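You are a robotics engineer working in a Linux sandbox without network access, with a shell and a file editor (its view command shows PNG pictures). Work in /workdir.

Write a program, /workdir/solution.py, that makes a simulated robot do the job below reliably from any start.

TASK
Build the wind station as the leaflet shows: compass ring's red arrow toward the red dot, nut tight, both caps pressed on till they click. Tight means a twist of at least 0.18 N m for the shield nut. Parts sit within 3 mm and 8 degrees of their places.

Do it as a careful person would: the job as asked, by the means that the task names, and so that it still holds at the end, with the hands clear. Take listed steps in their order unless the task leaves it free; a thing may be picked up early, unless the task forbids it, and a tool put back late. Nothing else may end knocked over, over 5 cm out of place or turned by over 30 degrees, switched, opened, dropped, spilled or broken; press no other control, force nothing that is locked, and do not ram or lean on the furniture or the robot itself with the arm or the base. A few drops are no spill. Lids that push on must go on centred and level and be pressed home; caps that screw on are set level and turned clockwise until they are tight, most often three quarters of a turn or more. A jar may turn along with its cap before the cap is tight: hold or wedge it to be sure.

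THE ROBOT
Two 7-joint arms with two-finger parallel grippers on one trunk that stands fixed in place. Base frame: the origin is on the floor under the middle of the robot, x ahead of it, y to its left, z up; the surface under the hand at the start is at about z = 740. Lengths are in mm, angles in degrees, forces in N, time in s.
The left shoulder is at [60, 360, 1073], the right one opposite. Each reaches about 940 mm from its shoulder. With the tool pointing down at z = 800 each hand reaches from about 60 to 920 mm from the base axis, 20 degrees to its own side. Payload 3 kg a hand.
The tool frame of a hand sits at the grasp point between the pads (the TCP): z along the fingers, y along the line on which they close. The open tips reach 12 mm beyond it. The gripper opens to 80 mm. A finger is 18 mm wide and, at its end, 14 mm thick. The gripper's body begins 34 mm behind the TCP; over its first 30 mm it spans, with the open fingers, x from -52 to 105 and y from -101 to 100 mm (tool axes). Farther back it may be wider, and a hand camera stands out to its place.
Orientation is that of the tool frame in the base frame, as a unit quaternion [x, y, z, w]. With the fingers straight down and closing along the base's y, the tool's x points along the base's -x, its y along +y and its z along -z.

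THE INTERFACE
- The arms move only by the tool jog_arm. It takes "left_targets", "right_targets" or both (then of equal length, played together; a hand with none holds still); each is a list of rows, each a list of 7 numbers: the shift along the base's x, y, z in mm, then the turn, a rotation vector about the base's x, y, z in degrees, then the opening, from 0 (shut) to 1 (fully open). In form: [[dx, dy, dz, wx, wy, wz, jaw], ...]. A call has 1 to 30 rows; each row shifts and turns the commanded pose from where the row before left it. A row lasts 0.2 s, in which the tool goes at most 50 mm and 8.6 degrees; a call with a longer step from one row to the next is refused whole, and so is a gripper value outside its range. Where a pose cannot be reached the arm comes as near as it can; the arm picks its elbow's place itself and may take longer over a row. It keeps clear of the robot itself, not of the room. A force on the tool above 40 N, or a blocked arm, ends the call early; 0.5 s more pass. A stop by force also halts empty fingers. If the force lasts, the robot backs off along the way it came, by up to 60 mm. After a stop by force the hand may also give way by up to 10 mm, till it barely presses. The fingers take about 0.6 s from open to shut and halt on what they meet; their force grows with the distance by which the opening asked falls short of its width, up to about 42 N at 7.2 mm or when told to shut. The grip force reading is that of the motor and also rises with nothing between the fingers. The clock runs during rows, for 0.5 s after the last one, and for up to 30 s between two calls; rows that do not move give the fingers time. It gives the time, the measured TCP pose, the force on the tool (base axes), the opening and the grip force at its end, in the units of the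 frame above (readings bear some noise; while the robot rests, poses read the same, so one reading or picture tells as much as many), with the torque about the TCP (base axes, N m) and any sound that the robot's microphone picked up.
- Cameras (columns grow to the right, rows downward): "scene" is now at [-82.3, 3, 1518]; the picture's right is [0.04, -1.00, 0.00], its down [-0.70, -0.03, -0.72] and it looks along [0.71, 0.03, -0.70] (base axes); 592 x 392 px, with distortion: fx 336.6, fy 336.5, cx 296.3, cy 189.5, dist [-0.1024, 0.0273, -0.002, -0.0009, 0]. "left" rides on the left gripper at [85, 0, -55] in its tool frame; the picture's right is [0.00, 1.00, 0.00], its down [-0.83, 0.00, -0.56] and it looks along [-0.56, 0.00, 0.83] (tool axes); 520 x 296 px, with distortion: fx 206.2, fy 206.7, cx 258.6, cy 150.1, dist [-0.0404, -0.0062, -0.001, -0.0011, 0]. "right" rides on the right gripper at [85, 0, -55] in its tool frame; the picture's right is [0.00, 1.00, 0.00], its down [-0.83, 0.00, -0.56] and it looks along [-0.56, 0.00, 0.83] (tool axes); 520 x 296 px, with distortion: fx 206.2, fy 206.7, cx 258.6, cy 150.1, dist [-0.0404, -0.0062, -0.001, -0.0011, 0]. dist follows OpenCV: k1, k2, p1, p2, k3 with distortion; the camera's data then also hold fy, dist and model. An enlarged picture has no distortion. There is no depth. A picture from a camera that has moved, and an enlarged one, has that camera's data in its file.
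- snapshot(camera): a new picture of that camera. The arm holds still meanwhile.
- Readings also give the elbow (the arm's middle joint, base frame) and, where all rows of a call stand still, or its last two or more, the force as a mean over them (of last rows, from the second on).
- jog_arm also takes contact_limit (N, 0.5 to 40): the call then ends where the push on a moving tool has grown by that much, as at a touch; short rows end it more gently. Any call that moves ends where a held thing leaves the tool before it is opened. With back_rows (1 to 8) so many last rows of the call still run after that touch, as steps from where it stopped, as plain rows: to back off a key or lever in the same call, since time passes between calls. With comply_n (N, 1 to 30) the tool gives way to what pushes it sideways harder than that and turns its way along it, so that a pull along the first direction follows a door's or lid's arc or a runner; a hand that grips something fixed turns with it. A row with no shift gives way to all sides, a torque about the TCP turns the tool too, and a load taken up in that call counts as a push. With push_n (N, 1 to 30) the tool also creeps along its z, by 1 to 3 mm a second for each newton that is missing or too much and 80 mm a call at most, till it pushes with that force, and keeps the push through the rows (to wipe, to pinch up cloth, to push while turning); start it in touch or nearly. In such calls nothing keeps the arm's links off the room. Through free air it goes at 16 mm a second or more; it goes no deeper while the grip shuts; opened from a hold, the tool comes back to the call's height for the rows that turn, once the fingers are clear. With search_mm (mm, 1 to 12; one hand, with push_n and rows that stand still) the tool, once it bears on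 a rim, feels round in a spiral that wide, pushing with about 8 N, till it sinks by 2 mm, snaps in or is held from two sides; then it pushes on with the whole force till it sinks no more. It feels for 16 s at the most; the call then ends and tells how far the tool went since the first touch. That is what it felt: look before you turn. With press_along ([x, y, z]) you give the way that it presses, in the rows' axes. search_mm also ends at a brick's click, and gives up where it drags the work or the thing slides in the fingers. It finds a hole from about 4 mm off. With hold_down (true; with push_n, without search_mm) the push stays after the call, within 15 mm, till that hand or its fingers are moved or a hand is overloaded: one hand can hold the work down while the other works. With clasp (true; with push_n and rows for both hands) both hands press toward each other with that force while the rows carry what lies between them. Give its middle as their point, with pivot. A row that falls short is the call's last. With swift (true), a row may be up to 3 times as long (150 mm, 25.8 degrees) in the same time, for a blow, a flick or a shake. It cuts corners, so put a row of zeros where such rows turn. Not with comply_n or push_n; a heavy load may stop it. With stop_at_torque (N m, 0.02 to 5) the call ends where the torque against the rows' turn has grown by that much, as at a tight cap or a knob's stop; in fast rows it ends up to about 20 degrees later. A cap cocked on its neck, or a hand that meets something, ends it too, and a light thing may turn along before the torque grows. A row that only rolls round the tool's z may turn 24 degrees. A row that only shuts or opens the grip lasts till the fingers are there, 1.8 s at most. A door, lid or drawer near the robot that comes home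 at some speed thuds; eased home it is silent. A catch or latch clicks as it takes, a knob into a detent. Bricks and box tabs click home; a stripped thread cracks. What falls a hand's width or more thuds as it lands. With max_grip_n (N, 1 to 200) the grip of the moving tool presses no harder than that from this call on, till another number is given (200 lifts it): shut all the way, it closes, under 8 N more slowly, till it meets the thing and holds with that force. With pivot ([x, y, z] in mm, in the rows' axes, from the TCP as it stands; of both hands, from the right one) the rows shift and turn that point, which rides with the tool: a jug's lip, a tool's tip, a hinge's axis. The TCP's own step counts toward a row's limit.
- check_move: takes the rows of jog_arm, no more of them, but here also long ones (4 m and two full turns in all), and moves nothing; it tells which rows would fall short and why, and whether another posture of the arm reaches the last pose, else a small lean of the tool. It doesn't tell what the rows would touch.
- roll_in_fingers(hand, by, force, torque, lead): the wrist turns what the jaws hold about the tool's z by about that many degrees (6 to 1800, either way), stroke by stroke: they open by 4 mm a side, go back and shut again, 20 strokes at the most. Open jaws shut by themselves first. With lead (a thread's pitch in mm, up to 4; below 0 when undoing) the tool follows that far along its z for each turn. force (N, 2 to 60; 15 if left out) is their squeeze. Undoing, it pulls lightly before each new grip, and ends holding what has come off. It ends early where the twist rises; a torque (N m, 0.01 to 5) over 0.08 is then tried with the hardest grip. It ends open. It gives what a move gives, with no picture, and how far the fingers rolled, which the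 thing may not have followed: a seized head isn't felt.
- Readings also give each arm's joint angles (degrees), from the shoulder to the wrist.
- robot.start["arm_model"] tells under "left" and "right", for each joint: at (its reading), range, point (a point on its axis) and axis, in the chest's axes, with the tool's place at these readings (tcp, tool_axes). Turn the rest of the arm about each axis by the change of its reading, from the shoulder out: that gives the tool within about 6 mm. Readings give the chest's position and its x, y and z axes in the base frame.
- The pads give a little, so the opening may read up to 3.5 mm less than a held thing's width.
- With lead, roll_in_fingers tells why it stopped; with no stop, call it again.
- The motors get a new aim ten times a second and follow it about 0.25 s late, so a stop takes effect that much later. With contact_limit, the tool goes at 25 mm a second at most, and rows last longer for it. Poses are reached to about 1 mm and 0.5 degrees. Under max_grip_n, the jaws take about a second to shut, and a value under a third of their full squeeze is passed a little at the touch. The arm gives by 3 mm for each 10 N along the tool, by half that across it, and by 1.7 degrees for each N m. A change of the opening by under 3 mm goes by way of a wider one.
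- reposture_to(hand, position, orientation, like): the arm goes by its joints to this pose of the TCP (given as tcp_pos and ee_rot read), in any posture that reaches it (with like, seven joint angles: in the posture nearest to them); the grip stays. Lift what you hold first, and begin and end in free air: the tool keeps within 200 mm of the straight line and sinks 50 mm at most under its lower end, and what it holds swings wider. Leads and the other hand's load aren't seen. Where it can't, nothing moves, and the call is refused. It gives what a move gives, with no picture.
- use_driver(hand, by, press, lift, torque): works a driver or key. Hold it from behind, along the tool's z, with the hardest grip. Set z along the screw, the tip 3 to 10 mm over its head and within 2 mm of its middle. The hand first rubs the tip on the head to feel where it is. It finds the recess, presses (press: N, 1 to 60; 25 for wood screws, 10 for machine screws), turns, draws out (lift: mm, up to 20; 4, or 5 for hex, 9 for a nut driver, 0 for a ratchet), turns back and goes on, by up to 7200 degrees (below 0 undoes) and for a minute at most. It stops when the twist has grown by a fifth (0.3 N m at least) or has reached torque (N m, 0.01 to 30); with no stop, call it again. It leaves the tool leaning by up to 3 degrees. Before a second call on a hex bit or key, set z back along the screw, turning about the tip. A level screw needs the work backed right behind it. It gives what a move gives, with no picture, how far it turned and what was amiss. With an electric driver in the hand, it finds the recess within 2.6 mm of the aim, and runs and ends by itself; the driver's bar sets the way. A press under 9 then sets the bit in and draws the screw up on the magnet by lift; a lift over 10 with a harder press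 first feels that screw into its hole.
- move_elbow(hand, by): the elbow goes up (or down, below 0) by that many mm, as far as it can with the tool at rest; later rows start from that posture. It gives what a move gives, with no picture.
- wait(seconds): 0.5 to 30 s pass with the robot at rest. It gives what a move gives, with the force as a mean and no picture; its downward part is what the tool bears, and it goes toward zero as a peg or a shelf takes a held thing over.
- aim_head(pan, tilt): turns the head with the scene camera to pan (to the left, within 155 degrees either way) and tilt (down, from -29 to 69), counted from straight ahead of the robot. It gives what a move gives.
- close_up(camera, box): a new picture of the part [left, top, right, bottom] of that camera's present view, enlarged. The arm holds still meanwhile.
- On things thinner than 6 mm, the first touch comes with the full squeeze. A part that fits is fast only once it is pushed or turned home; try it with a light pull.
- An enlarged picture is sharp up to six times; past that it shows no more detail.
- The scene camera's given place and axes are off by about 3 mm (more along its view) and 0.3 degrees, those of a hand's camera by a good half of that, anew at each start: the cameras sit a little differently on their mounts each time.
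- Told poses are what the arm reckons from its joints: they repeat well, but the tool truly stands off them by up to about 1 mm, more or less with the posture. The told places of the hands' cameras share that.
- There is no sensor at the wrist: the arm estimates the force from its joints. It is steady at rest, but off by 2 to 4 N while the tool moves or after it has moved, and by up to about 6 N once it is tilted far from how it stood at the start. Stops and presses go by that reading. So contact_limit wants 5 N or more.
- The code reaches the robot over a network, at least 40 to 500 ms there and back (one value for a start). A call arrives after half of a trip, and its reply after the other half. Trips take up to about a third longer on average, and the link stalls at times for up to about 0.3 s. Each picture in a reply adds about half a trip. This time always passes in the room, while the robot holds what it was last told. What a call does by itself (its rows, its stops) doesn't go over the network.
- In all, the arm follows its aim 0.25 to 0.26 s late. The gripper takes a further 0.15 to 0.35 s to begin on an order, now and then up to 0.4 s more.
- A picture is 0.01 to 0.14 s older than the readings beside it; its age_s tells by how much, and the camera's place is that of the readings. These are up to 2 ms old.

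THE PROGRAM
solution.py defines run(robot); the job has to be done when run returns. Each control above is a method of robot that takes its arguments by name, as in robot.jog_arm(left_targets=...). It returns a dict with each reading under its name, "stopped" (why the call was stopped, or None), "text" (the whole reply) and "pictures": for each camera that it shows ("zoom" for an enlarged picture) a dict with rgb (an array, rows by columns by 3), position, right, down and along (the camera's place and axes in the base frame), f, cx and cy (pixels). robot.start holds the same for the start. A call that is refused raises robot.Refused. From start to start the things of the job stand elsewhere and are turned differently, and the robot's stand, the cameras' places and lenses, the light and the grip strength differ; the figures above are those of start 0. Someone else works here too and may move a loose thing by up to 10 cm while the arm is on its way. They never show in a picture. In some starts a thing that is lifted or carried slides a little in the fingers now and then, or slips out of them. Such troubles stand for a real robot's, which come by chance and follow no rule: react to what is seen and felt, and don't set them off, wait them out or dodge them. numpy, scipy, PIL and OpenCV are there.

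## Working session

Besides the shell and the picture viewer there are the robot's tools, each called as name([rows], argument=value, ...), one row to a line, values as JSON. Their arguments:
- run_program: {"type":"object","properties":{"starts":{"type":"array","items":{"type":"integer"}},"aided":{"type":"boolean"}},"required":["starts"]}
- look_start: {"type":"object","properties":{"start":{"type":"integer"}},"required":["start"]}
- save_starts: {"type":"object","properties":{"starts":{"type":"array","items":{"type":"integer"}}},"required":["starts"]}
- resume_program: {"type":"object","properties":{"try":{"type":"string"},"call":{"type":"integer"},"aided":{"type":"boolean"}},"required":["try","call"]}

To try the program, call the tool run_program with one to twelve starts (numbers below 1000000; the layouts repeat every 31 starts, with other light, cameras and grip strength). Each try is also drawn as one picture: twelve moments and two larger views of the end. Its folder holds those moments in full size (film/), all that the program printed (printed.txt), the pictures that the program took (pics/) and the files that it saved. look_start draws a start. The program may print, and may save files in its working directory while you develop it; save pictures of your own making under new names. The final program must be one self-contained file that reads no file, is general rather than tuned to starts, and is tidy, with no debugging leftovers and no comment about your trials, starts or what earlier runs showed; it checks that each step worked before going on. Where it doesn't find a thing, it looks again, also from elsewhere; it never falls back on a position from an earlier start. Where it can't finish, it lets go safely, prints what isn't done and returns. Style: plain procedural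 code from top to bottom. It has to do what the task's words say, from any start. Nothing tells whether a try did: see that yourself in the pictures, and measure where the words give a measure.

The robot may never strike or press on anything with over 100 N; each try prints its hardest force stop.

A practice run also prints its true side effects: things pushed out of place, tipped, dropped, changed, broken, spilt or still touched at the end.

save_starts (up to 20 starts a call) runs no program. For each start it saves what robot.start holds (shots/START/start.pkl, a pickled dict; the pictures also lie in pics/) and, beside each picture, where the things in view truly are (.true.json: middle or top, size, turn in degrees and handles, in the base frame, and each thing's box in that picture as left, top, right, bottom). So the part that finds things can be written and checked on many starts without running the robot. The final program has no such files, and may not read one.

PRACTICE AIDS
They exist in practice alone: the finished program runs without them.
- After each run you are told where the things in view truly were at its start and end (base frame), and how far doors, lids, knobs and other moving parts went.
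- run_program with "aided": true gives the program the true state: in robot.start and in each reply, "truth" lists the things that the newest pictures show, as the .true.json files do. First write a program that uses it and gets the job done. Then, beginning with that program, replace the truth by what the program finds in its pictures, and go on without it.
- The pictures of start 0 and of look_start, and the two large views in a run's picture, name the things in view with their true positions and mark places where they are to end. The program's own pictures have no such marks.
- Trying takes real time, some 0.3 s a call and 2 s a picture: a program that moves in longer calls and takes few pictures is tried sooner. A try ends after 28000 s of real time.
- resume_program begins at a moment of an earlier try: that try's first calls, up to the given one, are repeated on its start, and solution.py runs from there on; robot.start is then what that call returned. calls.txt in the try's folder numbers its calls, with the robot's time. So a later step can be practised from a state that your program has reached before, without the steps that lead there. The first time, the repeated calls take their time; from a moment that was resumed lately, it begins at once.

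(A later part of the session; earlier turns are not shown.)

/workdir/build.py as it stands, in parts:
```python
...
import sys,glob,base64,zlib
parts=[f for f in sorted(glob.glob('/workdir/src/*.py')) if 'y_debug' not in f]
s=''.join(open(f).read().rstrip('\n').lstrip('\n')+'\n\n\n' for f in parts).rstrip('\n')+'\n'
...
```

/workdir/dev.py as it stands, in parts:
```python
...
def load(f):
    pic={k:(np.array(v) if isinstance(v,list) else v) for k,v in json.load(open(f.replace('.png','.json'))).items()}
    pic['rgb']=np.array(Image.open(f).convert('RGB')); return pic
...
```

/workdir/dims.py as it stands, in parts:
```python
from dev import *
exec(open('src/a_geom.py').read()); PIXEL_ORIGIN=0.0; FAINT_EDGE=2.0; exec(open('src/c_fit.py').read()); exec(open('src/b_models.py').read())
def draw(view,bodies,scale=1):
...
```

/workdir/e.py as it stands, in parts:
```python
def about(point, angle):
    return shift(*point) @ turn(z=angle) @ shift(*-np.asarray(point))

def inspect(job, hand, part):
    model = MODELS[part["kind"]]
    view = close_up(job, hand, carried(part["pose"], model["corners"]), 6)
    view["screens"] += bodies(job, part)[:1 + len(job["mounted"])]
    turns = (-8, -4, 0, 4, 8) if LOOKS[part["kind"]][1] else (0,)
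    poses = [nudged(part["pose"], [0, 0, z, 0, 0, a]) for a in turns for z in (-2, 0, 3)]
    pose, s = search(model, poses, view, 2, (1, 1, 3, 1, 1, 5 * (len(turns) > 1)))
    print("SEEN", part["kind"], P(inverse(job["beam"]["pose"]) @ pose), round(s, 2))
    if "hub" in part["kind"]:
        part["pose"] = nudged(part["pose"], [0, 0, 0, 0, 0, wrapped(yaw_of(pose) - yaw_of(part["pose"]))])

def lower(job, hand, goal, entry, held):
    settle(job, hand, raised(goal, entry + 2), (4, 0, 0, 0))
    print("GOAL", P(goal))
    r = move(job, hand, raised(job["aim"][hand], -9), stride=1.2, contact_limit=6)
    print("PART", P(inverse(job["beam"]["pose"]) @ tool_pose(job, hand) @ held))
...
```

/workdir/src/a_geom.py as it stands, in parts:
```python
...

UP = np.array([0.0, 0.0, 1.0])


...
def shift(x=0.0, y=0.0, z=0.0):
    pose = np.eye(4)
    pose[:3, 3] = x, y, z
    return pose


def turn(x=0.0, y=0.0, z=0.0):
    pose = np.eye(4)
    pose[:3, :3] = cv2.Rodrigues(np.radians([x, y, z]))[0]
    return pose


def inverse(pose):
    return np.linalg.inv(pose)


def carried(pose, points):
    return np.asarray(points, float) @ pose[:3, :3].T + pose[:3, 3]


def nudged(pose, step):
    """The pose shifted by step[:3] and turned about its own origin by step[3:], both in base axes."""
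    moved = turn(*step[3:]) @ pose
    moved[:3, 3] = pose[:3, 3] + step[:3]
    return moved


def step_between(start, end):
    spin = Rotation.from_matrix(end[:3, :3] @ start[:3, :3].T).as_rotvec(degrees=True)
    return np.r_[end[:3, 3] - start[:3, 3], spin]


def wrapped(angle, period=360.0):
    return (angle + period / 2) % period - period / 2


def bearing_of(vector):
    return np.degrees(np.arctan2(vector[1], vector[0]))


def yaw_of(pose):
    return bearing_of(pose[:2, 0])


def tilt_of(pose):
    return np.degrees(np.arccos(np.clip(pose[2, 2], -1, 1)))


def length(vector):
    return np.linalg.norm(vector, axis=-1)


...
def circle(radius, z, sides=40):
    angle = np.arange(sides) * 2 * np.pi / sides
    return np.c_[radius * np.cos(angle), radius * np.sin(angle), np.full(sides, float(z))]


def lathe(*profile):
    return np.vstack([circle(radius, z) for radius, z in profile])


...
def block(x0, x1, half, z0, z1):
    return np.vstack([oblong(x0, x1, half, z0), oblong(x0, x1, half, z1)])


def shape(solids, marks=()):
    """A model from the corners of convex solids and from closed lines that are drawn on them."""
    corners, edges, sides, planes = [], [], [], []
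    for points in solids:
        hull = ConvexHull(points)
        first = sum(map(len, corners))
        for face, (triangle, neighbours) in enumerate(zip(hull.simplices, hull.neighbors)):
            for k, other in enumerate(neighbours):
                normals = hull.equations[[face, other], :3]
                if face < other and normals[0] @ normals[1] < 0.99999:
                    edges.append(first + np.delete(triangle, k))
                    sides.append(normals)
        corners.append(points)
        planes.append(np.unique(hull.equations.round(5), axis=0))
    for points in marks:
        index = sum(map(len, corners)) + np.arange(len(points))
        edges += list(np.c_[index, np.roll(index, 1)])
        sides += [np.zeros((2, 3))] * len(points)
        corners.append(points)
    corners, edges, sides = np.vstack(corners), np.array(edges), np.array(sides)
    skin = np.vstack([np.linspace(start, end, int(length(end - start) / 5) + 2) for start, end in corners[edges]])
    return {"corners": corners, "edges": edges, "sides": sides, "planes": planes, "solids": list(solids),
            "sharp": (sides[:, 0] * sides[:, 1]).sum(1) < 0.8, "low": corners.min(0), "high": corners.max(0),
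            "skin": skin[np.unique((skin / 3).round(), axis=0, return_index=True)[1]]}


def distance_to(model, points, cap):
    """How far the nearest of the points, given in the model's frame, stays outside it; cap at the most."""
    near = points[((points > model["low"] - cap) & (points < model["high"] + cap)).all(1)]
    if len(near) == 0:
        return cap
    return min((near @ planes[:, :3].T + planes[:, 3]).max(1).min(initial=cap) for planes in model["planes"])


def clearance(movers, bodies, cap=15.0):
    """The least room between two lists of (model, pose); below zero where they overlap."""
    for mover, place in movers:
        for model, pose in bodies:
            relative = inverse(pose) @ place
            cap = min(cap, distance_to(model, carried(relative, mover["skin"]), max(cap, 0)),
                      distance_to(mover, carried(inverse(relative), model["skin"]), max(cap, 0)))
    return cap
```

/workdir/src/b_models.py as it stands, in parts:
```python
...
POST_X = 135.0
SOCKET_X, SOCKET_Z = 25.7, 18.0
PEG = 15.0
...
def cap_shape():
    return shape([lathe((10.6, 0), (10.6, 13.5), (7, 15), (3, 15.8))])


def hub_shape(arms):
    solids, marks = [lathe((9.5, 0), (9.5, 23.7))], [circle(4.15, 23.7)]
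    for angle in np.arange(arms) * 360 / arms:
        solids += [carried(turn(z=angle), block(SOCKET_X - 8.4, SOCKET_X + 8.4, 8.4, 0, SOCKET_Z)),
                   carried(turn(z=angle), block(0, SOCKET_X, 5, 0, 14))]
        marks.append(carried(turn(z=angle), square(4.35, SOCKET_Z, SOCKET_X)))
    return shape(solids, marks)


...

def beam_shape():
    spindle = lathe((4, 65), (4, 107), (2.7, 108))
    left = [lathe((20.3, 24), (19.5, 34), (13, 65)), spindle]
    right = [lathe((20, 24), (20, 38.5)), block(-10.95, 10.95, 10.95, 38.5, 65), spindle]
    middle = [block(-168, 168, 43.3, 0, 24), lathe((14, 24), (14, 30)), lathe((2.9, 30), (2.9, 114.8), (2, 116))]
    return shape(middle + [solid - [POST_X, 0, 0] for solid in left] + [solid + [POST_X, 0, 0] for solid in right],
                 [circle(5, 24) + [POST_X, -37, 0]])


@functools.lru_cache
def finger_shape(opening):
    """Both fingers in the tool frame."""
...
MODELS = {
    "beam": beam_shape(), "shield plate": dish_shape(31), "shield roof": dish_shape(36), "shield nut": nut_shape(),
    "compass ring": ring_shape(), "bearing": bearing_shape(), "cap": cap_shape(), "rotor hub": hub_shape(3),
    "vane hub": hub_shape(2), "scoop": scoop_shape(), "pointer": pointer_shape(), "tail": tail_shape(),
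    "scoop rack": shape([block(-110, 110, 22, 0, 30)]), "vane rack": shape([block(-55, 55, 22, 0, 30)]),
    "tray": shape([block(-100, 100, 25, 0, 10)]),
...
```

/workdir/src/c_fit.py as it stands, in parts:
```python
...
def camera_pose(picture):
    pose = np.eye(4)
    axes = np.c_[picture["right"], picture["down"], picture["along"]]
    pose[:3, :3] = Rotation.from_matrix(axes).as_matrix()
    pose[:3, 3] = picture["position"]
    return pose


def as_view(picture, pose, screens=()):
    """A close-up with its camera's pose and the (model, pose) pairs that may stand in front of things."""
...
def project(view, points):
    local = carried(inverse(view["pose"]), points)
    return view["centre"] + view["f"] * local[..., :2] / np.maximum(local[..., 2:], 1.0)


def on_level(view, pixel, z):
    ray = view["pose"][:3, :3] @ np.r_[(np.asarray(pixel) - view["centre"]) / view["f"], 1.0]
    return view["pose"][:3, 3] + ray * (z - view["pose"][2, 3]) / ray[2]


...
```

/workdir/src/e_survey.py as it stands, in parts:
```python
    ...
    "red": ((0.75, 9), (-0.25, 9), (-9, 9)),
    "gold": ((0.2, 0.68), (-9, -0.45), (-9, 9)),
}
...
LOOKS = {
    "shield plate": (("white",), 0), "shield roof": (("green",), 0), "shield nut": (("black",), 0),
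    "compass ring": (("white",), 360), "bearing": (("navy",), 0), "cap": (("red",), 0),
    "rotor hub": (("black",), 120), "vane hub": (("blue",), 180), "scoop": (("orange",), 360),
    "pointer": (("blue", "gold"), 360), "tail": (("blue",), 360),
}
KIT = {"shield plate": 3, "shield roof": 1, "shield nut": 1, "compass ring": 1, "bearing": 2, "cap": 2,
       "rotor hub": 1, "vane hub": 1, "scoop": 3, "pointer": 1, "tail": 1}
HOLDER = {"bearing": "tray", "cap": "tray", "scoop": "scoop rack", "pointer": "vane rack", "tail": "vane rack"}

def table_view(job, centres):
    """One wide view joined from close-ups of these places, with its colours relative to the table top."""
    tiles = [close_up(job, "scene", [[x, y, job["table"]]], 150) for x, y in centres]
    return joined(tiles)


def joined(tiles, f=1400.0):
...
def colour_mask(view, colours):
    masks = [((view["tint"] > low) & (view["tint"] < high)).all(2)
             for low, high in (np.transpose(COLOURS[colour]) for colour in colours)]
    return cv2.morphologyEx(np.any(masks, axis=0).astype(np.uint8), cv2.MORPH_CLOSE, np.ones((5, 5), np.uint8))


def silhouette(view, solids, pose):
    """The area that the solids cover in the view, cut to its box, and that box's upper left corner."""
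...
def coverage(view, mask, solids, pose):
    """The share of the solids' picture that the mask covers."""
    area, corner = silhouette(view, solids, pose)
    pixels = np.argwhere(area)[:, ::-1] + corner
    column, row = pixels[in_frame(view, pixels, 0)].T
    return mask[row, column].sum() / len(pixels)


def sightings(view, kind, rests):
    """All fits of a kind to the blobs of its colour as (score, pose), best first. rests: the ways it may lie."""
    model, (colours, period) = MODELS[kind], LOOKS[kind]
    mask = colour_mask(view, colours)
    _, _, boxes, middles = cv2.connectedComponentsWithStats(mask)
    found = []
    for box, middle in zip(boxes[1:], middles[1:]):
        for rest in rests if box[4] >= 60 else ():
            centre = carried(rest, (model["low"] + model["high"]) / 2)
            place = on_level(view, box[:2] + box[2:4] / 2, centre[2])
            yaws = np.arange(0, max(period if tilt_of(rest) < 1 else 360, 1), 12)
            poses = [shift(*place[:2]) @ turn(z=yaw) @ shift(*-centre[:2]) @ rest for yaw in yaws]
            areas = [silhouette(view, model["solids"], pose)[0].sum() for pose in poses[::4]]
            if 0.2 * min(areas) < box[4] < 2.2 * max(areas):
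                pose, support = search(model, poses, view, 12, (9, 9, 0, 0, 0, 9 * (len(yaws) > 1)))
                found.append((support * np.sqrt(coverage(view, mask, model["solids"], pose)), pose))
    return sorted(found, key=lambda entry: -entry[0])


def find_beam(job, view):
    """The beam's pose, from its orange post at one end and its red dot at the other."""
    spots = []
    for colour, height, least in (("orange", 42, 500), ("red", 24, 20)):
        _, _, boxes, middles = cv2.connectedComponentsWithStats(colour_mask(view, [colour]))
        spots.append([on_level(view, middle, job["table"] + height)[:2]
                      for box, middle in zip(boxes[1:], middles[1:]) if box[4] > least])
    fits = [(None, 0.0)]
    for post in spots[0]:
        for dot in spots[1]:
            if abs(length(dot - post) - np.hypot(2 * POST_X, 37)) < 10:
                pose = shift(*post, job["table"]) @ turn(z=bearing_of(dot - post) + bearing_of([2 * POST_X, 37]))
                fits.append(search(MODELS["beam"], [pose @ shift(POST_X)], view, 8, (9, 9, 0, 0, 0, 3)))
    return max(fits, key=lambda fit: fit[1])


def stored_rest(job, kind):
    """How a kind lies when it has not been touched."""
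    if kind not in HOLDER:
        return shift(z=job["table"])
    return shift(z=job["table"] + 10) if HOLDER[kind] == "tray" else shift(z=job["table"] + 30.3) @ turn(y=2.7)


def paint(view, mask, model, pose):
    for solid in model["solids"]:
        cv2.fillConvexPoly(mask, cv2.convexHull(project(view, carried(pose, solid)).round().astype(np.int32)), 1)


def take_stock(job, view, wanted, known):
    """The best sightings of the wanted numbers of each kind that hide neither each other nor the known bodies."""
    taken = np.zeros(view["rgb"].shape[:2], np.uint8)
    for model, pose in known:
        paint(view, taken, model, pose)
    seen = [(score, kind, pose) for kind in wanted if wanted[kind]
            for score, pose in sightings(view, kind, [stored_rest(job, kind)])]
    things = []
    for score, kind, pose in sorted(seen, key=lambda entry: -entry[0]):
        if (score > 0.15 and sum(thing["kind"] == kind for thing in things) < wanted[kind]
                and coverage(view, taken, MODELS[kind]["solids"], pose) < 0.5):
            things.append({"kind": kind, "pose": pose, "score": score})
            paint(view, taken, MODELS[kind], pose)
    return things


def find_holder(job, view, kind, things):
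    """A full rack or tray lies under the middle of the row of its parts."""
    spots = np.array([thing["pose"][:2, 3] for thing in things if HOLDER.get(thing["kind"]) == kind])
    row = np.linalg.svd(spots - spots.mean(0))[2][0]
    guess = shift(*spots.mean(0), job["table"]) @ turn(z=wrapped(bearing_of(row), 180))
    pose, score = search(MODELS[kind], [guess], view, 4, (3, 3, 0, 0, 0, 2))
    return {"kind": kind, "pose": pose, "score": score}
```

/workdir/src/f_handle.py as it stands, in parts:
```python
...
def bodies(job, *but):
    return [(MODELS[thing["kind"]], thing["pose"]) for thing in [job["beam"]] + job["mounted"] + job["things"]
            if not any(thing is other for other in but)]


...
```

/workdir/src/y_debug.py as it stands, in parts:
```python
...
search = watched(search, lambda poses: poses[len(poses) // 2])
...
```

```bash
cd /workdir && cat > ed.py <<'E'
import re
def sub(p,*pairs):
    p='/workdir/src/'+p; s=open(p).read()
    for a,b in zip(pairs[::2],pairs[1::2]):
        assert s.count(a)==1,(p,a,s.count(a)); s=s.replace(a,b)
    open(p,'w').write(s)
def put(name,text):
    """replaces the top-level function of this name, wherever it is"""
    import glob
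    for p in sorted(glob.glob('/workdir/src/[a-x]_*.py')):
        s=open(p).read(); m=re.search(r'^def %s\(.*?(?=^\n\n\S|\Z)'%name,s,re.S|re.M)
        if m:
            t=text.strip('\n')+'\n' if text.strip() else ''
            open(p,'w').write(re.sub(r'\n{4,}','\n\n\n',s[:m.start()]+t+s[m.end():])); return
    raise KeyError(name)
E
python3 - <<'E'
from ed import *
sub('b_models.py','SOCKET_X, SOCKET_Z = 25.7, 18.0','SOCKET_X, SOCKET_Z = 25.5, 17.9',
 'lathe((10.6, 0), (10.6, 13.5), (7, 15), (3, 15.8))','lathe((10.5, 0), (10.5, 11.9), (7, 14.3), (3, 15.7))',
 '[lathe((9.5, 0), (9.5, 23.7))], [circle(4.15, 23.7)]','[lathe((9.35, 0), (9.35, 23.9))], [circle(4.15, 23.9)]',
 'block(SOCKET_X - 8.4, SOCKET_X + 8.4, 8.4, 0, SOCKET_Z)','block(SOCKET_X - 8.35, SOCKET_X + 8.35, 8.35, 0, SOCKET_Z)',
 'block(0, SOCKET_X, 5, 0, 14)','block(0, SOCKET_X, 5, 0, 13.7)')
put('beam_shape','''
def beam_shape():
    spindle = lathe((4, 66), (4, 105.8), (3, 108))
    left = [lathe((20.3, 24), (19.5, 34), (13, 65.5)), spindle]
    right = [lathe((20, 24), (20, 38)), block(-11, 11, 11, 38, 65), spindle]
    middle = [block(-168.5, 168.5, 43, 0, 22.8), lathe((14, 24), (14, 30)), lathe((3, 30), (3, 114.8), (2, 116))]
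    return shape(middle + [solid - [POST_X, 0, 0] for solid in left] + [solid + [POST_X, 0, 0] for solid in right],
                 [circle(5, 24) + [POST_X, -37, 0]])
''')
sub('a_geom.py','''def inverse(pose):''','''def about(point, angle):
    """A turn round the upright line through the point."""
    return shift(*point) @ turn(z=angle) @ shift(*-point)


def raised(pose, height):
    return shift(z=height) @ pose


def at_level(pose, z):
    return raised(pose, max(z - pose[2, 3], 0))


def upright(pose):
    return shift(*pose[:3, 3]) @ turn(z=yaw_of(pose))


def inverse(pose):''','''UP = np.array([0.0, 0.0, 1.0])
''','''TABLE = 740.0


class Mishap(Exception):
    """A step did not go as it should have."""
''')
put('clearance','''
def clearance(movers, bodies, cap=10.0):
    """The least room between two lists of (model, pose); below zero where they overlap."""
    for mover, place in movers:
        for model, pose in bodies:
            middles = carried(place, mover["low"] + mover["high"]) - carried(pose, model["low"] + model["high"])
            apart = length(middles + place[:3, 3] - pose[:3, 3])
            if apart < length(mover["high"] - mover["low"]) + length(model["high"] - model["low"]) + 2 * cap:
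                relative = inverse(pose) @ place
                cap = min(cap, distance_to(model, carried(relative, mover["skin"]), max(cap, 0)),
                          distance_to(mover, carried(inverse(relative), model["skin"]), max(cap, 0)))
    return cap
'''.replace('''            middles = carried(place, mover["low"] + mover["high"]) - carried(pose, model["low"] + model["high"])
            apart = length(middles + place[:3, 3] - pose[:3, 3])
            if apart < length(mover["high"] - mover["low"]) + length(model["high"] - model["low"]) + 2 * cap:
''','''            apart = length(carried(place, mover["middle"]) - carried(pose, model["middle"]))
            if apart < mover["radius"] + model["radius"] + cap:
'''))
sub('a_geom.py','''    return {"corners": corners, "edges": edges,''','''    middle = (corners.min(0) + corners.max(0)) / 2
    return {"corners": corners, "edges": edges,''','''            "skin": skin[''','''            "middle": middle, "radius": length(corners - middle).max(),
            "skin": skin[''')
E
cat > src/d_robot.py <<'E'
# ---------------------------------------------------------------- moving

SIDE = {"left": 1, "right": -1}
OTHER = {"left": "right", "right": "left"}
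FULL_GAP = 80.0
HIGH = TABLE + 190


def connect(robot):
    """The record that all steps share: readings, commanded poses, camera data and the known things."""
    job = {"robot": robot, "now": dict(robot.start), "beam": None, "mounted": [], "things": [], "load": None,
           "aim": {}, "gap": {}, "shoulder": {}, "stretch": {}, "lens": {}, "mount": {}, "fix": {}}
    for camera, picture in robot.start["pictures"].items():
        job["lens"][camera] = {"f": picture["f"], "centre": np.array([picture["cx"], picture["cy"]]),
                               "size": np.array(picture["rgb"].shape[1::-1]), "k": picture.get("dist", (0, 0))[:2]}
        job["fix"][camera] = np.eye(4)
        job["mount"][camera] = camera_pose(picture)
    for hand in SIDE:
        joints = np.array(robot.start["arm_model"][hand]["point"]) + robot.start["chest position"]
        job["shoulder"][hand] = joints[0]
        job["stretch"][hand] = length(joints[3] - joints[0]) + length(joints[4] - joints[3])
        job["aim"][hand] = tool_pose(job, hand)
        job["gap"][hand] = FULL_GAP
        job["mount"][hand] = inverse(tool_pose(job, hand)) @ job["mount"][hand]
    return job


def call(job, control, **arguments):
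    reply = getattr(job["robot"], control)(**arguments)
    job["now"].update(reply)
    return reply


def tool_pose(job, hand):
    pose = shift(*job["now"][hand + "_tcp_pos"])
    pose[:3, :3] = Rotation.from_quat(job["now"][hand + "_ee_rot"]).as_matrix()
    return pose


def leaning(point, azimuth, lean):
    """The tool at the point, its fingers tipped from straight down toward the azimuth, its camera on top."""
    return shift(*point) @ turn(z=azimuth) @ turn(y=-lean) @ turn(x=180)


def outward(job, hand, point):
    return bearing_of(point - job["shoulder"][hand])


def spare_reach(job, hand, pose):
    """By how much the arm could stretch farther than the tool pose needs."""
    shoulder = carried(inverse(pose), job["shoulder"][hand])
    return job["stretch"][hand] - np.hypot(length(shoulder[:2]) - 88, shoulder[2] + 207)


def attitude(job, hand, pose):
    """How the tool is tipped from straight down (about x and y) and how far the wrist is swung from outward."""
    axis = np.array([pose[1, 2], -pose[0, 2]])
    tip = axis * (180 - tilt_of(pose)) / max(length(axis), 1e-9)
    swing = (yaw_of(turn(*-tip) @ pose) - outward(job, hand, pose[:3, 3])) * SIDE[hand]
    return np.r_[tip, 135 + wrapped(swing - 135)]


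def ease(job, hand, pose):
    """The smaller of the arm's spare reach and the wrist's spare swing at the tool pose."""
    swing = attitude(job, hand, pose)[2]
    return min(spare_reach(job, hand, pose) - 5, swing + 20, 290 - swing)


def way_to(job, hand, start, goal, stride):
    """The poses, one for each row, on the straight way from start to goal."""
    first, last = attitude(job, hand, start), attitude(job, hand, goal)
    line = goal[:3, 3] - start[:3, 3]
    count = int(length(line) / stride) + 1
    while True:
        poses = [start]
        for share in np.arange(1, count + 1) / count:
            point, (tip_x, tip_y, swing) = start[:3, 3] + share * line, first + share * (last - first)
            azimuth = outward(job, hand, point) + swing * SIDE[hand]
            poses.append(shift(*point) @ turn(tip_x, tip_y) @ turn(z=azimuth) @ turn(x=180))
        sharpest = max(length(step_between(before, after)[3:]) for before, after in zip(poses, poses[1:]))
        if sharpest < 8.3:
            return poses[1:]
        count = int(count * sharpest / 8.3) + 1


def play(job, hand, poses, gaps=None, **options):
    """Runs through the poses, one a row. Gives the last reply; where the tool ends elsewhere, that is the new aim."""
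    rows = []
    for pose, gap in zip(poses, gaps or [job["gap"][hand]] * len(poses)):
        step = step_between(job["aim"][hand], pose).round(1)
        job["aim"][hand], job["gap"][hand] = nudged(job["aim"][hand], step), gap
        rows.append(step.tolist() + [float(np.clip(gap / FULL_GAP, 0, 1))])
    for begin in range(0, len(rows), 30):
        reply = call(job, "jog_arm", **{hand + "_targets": rows[begin:begin + 30]}, **options)
        if reply["stopped"]:
            break
    error = step_between(job["aim"][hand], tool_pose(job, hand))
    if reply["stopped"] or length(error[:3]) > 2 or length(error[3:]) > 1:
        job["aim"][hand] = tool_pose(job, hand)
    return reply


def way_through(job, hand, goals, stride):
    poses = [job["aim"][hand]]
    for goal in goals:
        poses += way_to(job, hand, poses[-1], goal, stride)
    return poses


def feel(job, hand, *goals, stride=40.0, gap=None, **options):
    """Sets the fingers' gap, then moves through the goals. Gives the reason if it was stopped on the way."""
    poses = way_through(job, hand, goals, stride)
    if gap is not None:
        job["gap"][hand] = gap
    return play(job, hand, poses[gap is None:], **options)["stopped"]


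def move(job, hand, *goals, **options):
    stopped = feel(job, hand, *goals, **options)
    if stopped:
        raise Mishap(f"a move of the {hand} hand was {stopped}")


def set_gap(job, hand, gap, **options):
    play(job, hand, [job["aim"][hand]], [gap], **options)


def settle(job, hand, goal, within):
    """Makes up for what the joints' friction keeps the tool from the goal."""
    for _ in range(3):
        error = step_between(tool_pose(job, hand), goal)
        if length(error[:2]) < within and abs(error[2]) < 0.9:
            break
        move(job, hand, nudged(job["aim"][hand], error * [0.8, 0.8, 0.8, 0.5, 0.5, 0.5]))


def park(job, hand):
    rest = leaning([480, 500 * SIDE[hand], HIGH + 50], 70 * SIDE[hand], 0)
    if length(step_between(job["aim"][hand], rest)) > 5:
        move(job, hand, at_level(job["aim"][hand], HIGH), rest, stride=48)


# ---------------------------------------------------------------- looking

def close_up(job, camera, points, margin):
    """A close-up that shows the points with a margin round them."""
    lens = job["lens"][camera]
    pose = job["mount"][camera] if camera == "scene" else tool_pose(job, camera) @ job["mount"][camera]
    local = carried(inverse(pose @ job["fix"][camera]), points)
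    depth = np.maximum(local[:, 2:], 30)
    flat = np.vstack([local[:, :2] - margin, local[:, :2] + margin]) / np.vstack([depth, depth])
    bend = np.minimum((flat ** 2).sum(1, keepdims=True), 2)
    pixels = lens["centre"] + lens["f"] * flat * (1 + lens["k"][0] * bend + lens["k"][1] * bend ** 2)
    low, high = np.clip(pixels.min(0), 0, lens["size"]), np.clip(pixels.max(0), 0, lens["size"])
    half = lens["size"] / 2 * np.clip(((high - low) / lens["size"]).max(), 1 / 6, 0.9)
    middle = np.clip((low + high) / 2, half, lens["size"] - half)
    box = np.r_[middle - half, middle + half].round(1).clip(0, np.tile(lens["size"], 2))
    picture = job["robot"].close_up(camera=camera, box=box.tolist())["pictures"]["zoom"]
    view = as_view(picture, camera_pose(picture) @ job["fix"][camera])
    if camera != "scene":
        view["tool"] = camera_pose(picture) @ inverse(job["mount"][camera])
        view["screens"].append((finger_shape(job["now"][camera + "_width"]), view["tool"]))
    return view


def in_tool_frame(view):
    back = inverse(view["tool"])
    return dict(view, pose=back @ view["pose"], screens=[(model, back @ pose) for model, pose in view["screens"]])


def calibrate(job, hand):
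    """Finds how the hand's camera sits on its mount from its picture of the open fingers."""
    for x, y in ((640, 480), (720, 520), (700, 420)):
        move(job, hand, leaning([x, y * SIDE[hand], HIGH], 10 * SIDE[hand], 40), gap=FULL_GAP, stride=48)
        fingers = finger_shape(job["now"][hand + "_width"])
        view = in_tool_frame(close_up(job, hand, carried(tool_pose(job, hand), [[0, -55, 3], [0, 55, 3]]), 6))
        pose, support = search(fingers, [np.eye(4)], dict(view, screens=[]), 6, (4, 4, 4, 0.1, 0.02, 0.1), (1, 2), 4)
        if support > 0.5:
            job["fix"][hand] = inverse(job["mount"][hand]) @ inverse(pose) @ view["pose"]
            return
    raise Mishap(f"the {hand} camera does not show the fingers clearly")
E
python3 - <<'E'
from ed import *
sub('e_survey.py','''    "gold": (''','''    "wood": ((0.31, 0.64), (-0.44, -0.07), (-0.9, 9)),
    "gold": (''','''"tail": (("blue",), 360),
''','''"tail": (("blue",), 360),
    "scoop rack": (("wood",), 180), "vane rack": (("wood",), 180), "tray": (("wood",), 180),
''')
put('table_view','')
put('sightings','''
def lay_over(view, blob, corner, model, pose):
    """Slides the model over the table till it covers the most of the blob. Gives how alike they are, and the pose."""
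    area, origin = silhouette(view, model["solids"], pose)
    padded = np.pad(blob, [(extent, extent) for extent in area.shape])
    overlaps = cv2.matchTemplate(padded, area, cv2.TM_CCORR)
    shared = overlaps.max()
    way = np.argwhere(overlaps > 0.98 * shared).mean(0)[::-1] + corner - area.shape[::-1] - origin
    middle = carried(pose, model["middle"])
    moved = shift(*on_level(view, project(view, middle) + way, middle[2]) - middle) @ pose
    return shared / (area.sum() + blob.sum() - shared), moved


def sightings(view, kind, rests, taken):
    """The fits of a kind to the free blobs of its colour as (score, pose). rests: the ways that it may lie."""
    model, (colours, period) = MODELS[kind], LOOKS[kind]
    mask = colour_mask(view, colours) & (1 - taken)
    count, labels, boxes, middles = cv2.connectedComponentsWithStats(mask)
    found = []
    for label in range(1, count):
        left, top, wide, high, size = boxes[label]
        if size < 60 or max(wide, high) > 10 * model["radius"]:
            continue
        blob = (labels[top:top + high, left:left + wide] == label).astype(np.uint8)
        for rest in rests:
            middle = carried(rest, model["middle"])
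            place = shift(*on_level(view, middles[label], middle[2])[:2])
            yaws = np.arange(0, max(period if tilt_of(rest) % 180 < 1 else 360, 1), 10)
            laid = [lay_over(view, blob, (left, top), model, place @ turn(z=yaw) @ shift(*-middle[:2]) @ rest)
                    for yaw in yaws]
            best = max(alike for alike, _ in laid)
            if best > 0.15:
                poses = [pose for alike, pose in laid if alike > 0.8 * best]
                pose, support = search(model, poses, view, 7, (9, 9, 0, 0, 0, 9 * (len(yaws) > 1)))
                found.append((support * np.sqrt(coverage(view, mask, model["solids"], pose)), pose))
    return found
''')
put('stored_rest','''
def stored_rest(kind):
    """How a kind lies when it has not been touched."""
    if kind not in HOLDER:
        return shift(z=TABLE)
    return shift(z=TABLE + 10) if HOLDER[kind] == "tray" else shift(z=TABLE + 30.3) @ turn(y=2.7)
''')
put('take_stock','''
def take_stock(view, wanted, known):
    """The best sightings of the wanted kinds (a list with repeats) that hide neither each other nor known bodies."""
    taken = np.zeros(view["rgb"].shape[:2], np.uint8)
    for model, pose in known:
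        paint(view, taken, model, pose)
    things, wanted = [], list(wanted)
    for _ in range(2):
        seen = [(score, kind, pose) for kind in sorted(set(wanted))
                for score, pose in sightings(view, kind, [stored_rest(kind)], taken)]
        for score, kind, pose in sorted(seen, key=lambda entry: -entry[0]):
            if score > 0.2 and kind in wanted and coverage(view, taken, MODELS[kind]["solids"], pose) < 0.5:
                things.append({"kind": kind, "pose": pose, "score": score})
                wanted.remove(kind)
                paint(view, taken, MODELS[kind], pose)
    return things
''')
put('find_holder','')
s=open('src/e_survey.py').read().replace('job["table"]','TABLE').replace('find_beam(job, view)','find_beam(view)'); open('src/e_survey.py','w').write(s)
E
cat > d9.py <<'E'
from dims import *
import time
exec(open('src/e_survey.py').read())
for s in (1,3,5,7,10,35):
    LL=pickle.load(open(f'runs/008_start{s}/log.pkl','rb')); t0=time.time(); v=joined([as_view(p,camera_pose(p)) for p in LL[:3]])
    T,q=find_beam(v); o='%d beam %s %.1f %.2f'%(s,T[:2,3].round(),yaw_of(T),q); B=[(MODELS['beam'],T)]
    th=take_stock(v,[k for k in KIT for _ in range(KIT[k])],B)
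    th+=take_stock(v,('tray','scoop rack','vane rack'),B)
    print(o,len(th),' '.join('%s %.2f'%(t['kind'][-7:],t['score']) for t in th[-9:]),round(time.time()-t0,1))
    print('   ',[(t['kind'],t['pose'][:2,3].round().tolist(),round(yaw_of(t['pose']))) for t in th[-3:]])
E
python3 d9.py
```

```text
1 beam [830. -33.] -89.5 0.54 20 scoop 0.57 scoop 0.57 scoop 0.52 pointer 0.39 bearing 0.31 bearing 0.29 ne rack 0.73 op rack 0.35 tray 0.25 4.5
    [('vane rack', [888.0, -325.0], 31), ('scoop rack', [729.0, 271.0], 172), ('tray', [604.0, -7.0], 91)]
3 beam [833. -30.] -90.1 0.63 20 scoop 0.55 scoop 0.52 scoop 0.51 pointer 0.42 bearing 0.33 bearing 0.31 tray 0.83 ne rack 0.70 op rack 0.25 3.7
    [('tray', [636.0, -20.0], 88), ('vane rack', [777.0, 291.0], 3), ('scoop rack', [896.0, -265.0], 169)]
5 beam [829. -30.] -89.9 0.69 19 tail 0.65 scoop 0.49 scoop 0.47 scoop 0.45 bearing 0.33 bearing 0.31 op rack 0.84 ne rack 0.78 tray 0.35 4.3
    [('scoop rack', [796.0, 310.0], 151), ('vane rack', [877.0, -349.0], 37), ('tray', [602.0, -13.0], 91)]
7 beam [849. -33.] -90.2 0.66 20 scoop 0.56 scoop 0.54 tail 0.54 pointer 0.44 bearing 0.35 bearing 0.34 ne rack 0.67 tray 0.28 op rack 0.26 3.7
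    [('vane rack', [837.0, 282.0], 27), ('tray', [653.0, -32.0], 80), ('scoop rack', [905.0, -292.0], -2)]
10 beam [835. -31.] -89.4 0.65 20 scoop 0.52 scoop 0.50 scoop 0.50 pointer 0.40 bearing 0.35 bearing 0.33 tray 0.84 op rack 0.80 ne rack 0.66 3.9
    [('tray', [632.0, 2.0], 80), ('scoop rack', [786.0, 304.0], 10), ('vane rack', [858.0, -299.0], 0)]
35 beam [837. -28.] -89.5 0.64 20 scoop 0.59 scoop 0.56 scoop 0.50 pointer 0.40 bearing 0.33 bearing 0.32 op rack 0.81 ne rack 0.76 tray 0.34 3.8
    [('scoop rack', [785.0, 257.0], 170), ('vane rack', [896.0, -360.0], 11), ('tray', [624.0, -37.0], 89)]
```

```bash
cd /workdir && python3 - <<'E'
from ed import *
sub('e_survey.py','''    count, labels, boxes, middles = cv2.connectedComponentsWithStats(mask)
''','''    count, labels, boxes, middles = cv2.connectedComponentsWithStats(cv2.dilate(mask, np.ones((11, 11), np.uint8)))
''','''        left, top, wide, high, size = boxes[label]
        if size < 60 or max(wide, high) > 10 * model["radius"]:
            continue
        blob = (labels[top:top + high, left:left + wide] == label).astype(np.uint8)
''','''        left, top, wide, high, _ = boxes[label]
        box = np.s_[top:top + high, left:left + wide]
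        blob = mask[box] * (labels[box] == label)
        if blob.sum() < 60 or max(wide, high) > 12 * model["radius"]:
            continue
''','''else 360, 1), 10)''','''else 360, 1), min(350 // model["radius"], 10))''')
E
python3 d9.py
```

```text
1 beam [830. -33.] -89.5 0.54 20 scoop 0.57 scoop 0.57 scoop 0.52 pointer 0.38 bearing 0.29 bearing 0.29 tray 0.83 op rack 0.79 ne rack 0.74 6.9
    [('tray', [603.0, -6.0], 95), ('scoop rack', [729.0, 270.0], 173), ('vane rack', [888.0, -325.0], 31)]
3 beam [833. -30.] -90.1 0.63 20 scoop 0.55 scoop 0.55 scoop 0.50 pointer 0.42 bearing 0.31 bearing 0.31 tray 0.83 op rack 0.79 ne rack 0.64 5.5
    [('tray', [636.0, -20.0], 88), ('scoop rack', [832.0, 293.0], 3), ('vane rack', [877.0, -262.0], 169)]
5 beam [829. -30.] -89.9 0.69 20 scoop 0.50 scoop 0.48 scoop 0.46 pointer 0.36 bearing 0.35 bearing 0.31 op rack 0.84 tray 0.84 ne rack 0.78 6.1
    [('scoop rack', [796.0, 310.0], 151), ('tray', [602.0, -12.0], 93), ('vane rack', [877.0, -349.0], 37)]
7 beam [849. -33.] -90.2 0.66 19 scoop 0.57 tail 0.53 pointer 0.45 bearing 0.34 bearing 0.33 scoop 0.57 tray 0.84 ne rack 0.68 op rack 0.67 5.2
    [('tray', [652.0, -32.0], 84), ('vane rack', [882.0, -291.0], 177), ('scoop rack', [886.0, 307.0], 27)]
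10 beam [835. -31.] -89.4 0.65 20 scoop 0.53 scoop 0.51 scoop 0.50 pointer 0.39 bearing 0.34 bearing 0.33 tray 0.84 op rack 0.80 ne rack 0.66 6.0
    [('tray', [632.0, 2.0], 80), ('scoop rack', [786.0, 304.0], 10), ('vane rack', [858.0, -299.0], 0)]
35 beam [837. -28.] -89.5 0.64 20 scoop 0.60 scoop 0.56 scoop 0.50 pointer 0.41 bearing 0.34 bearing 0.32 tray 0.84 op rack 0.82 ne rack 0.76 6.3
    [('tray', [626.0, -38.0], 87), ('scoop rack', [785.0, 257.0], 170), ('vane rack', [896.0, -360.0], 11)]
```

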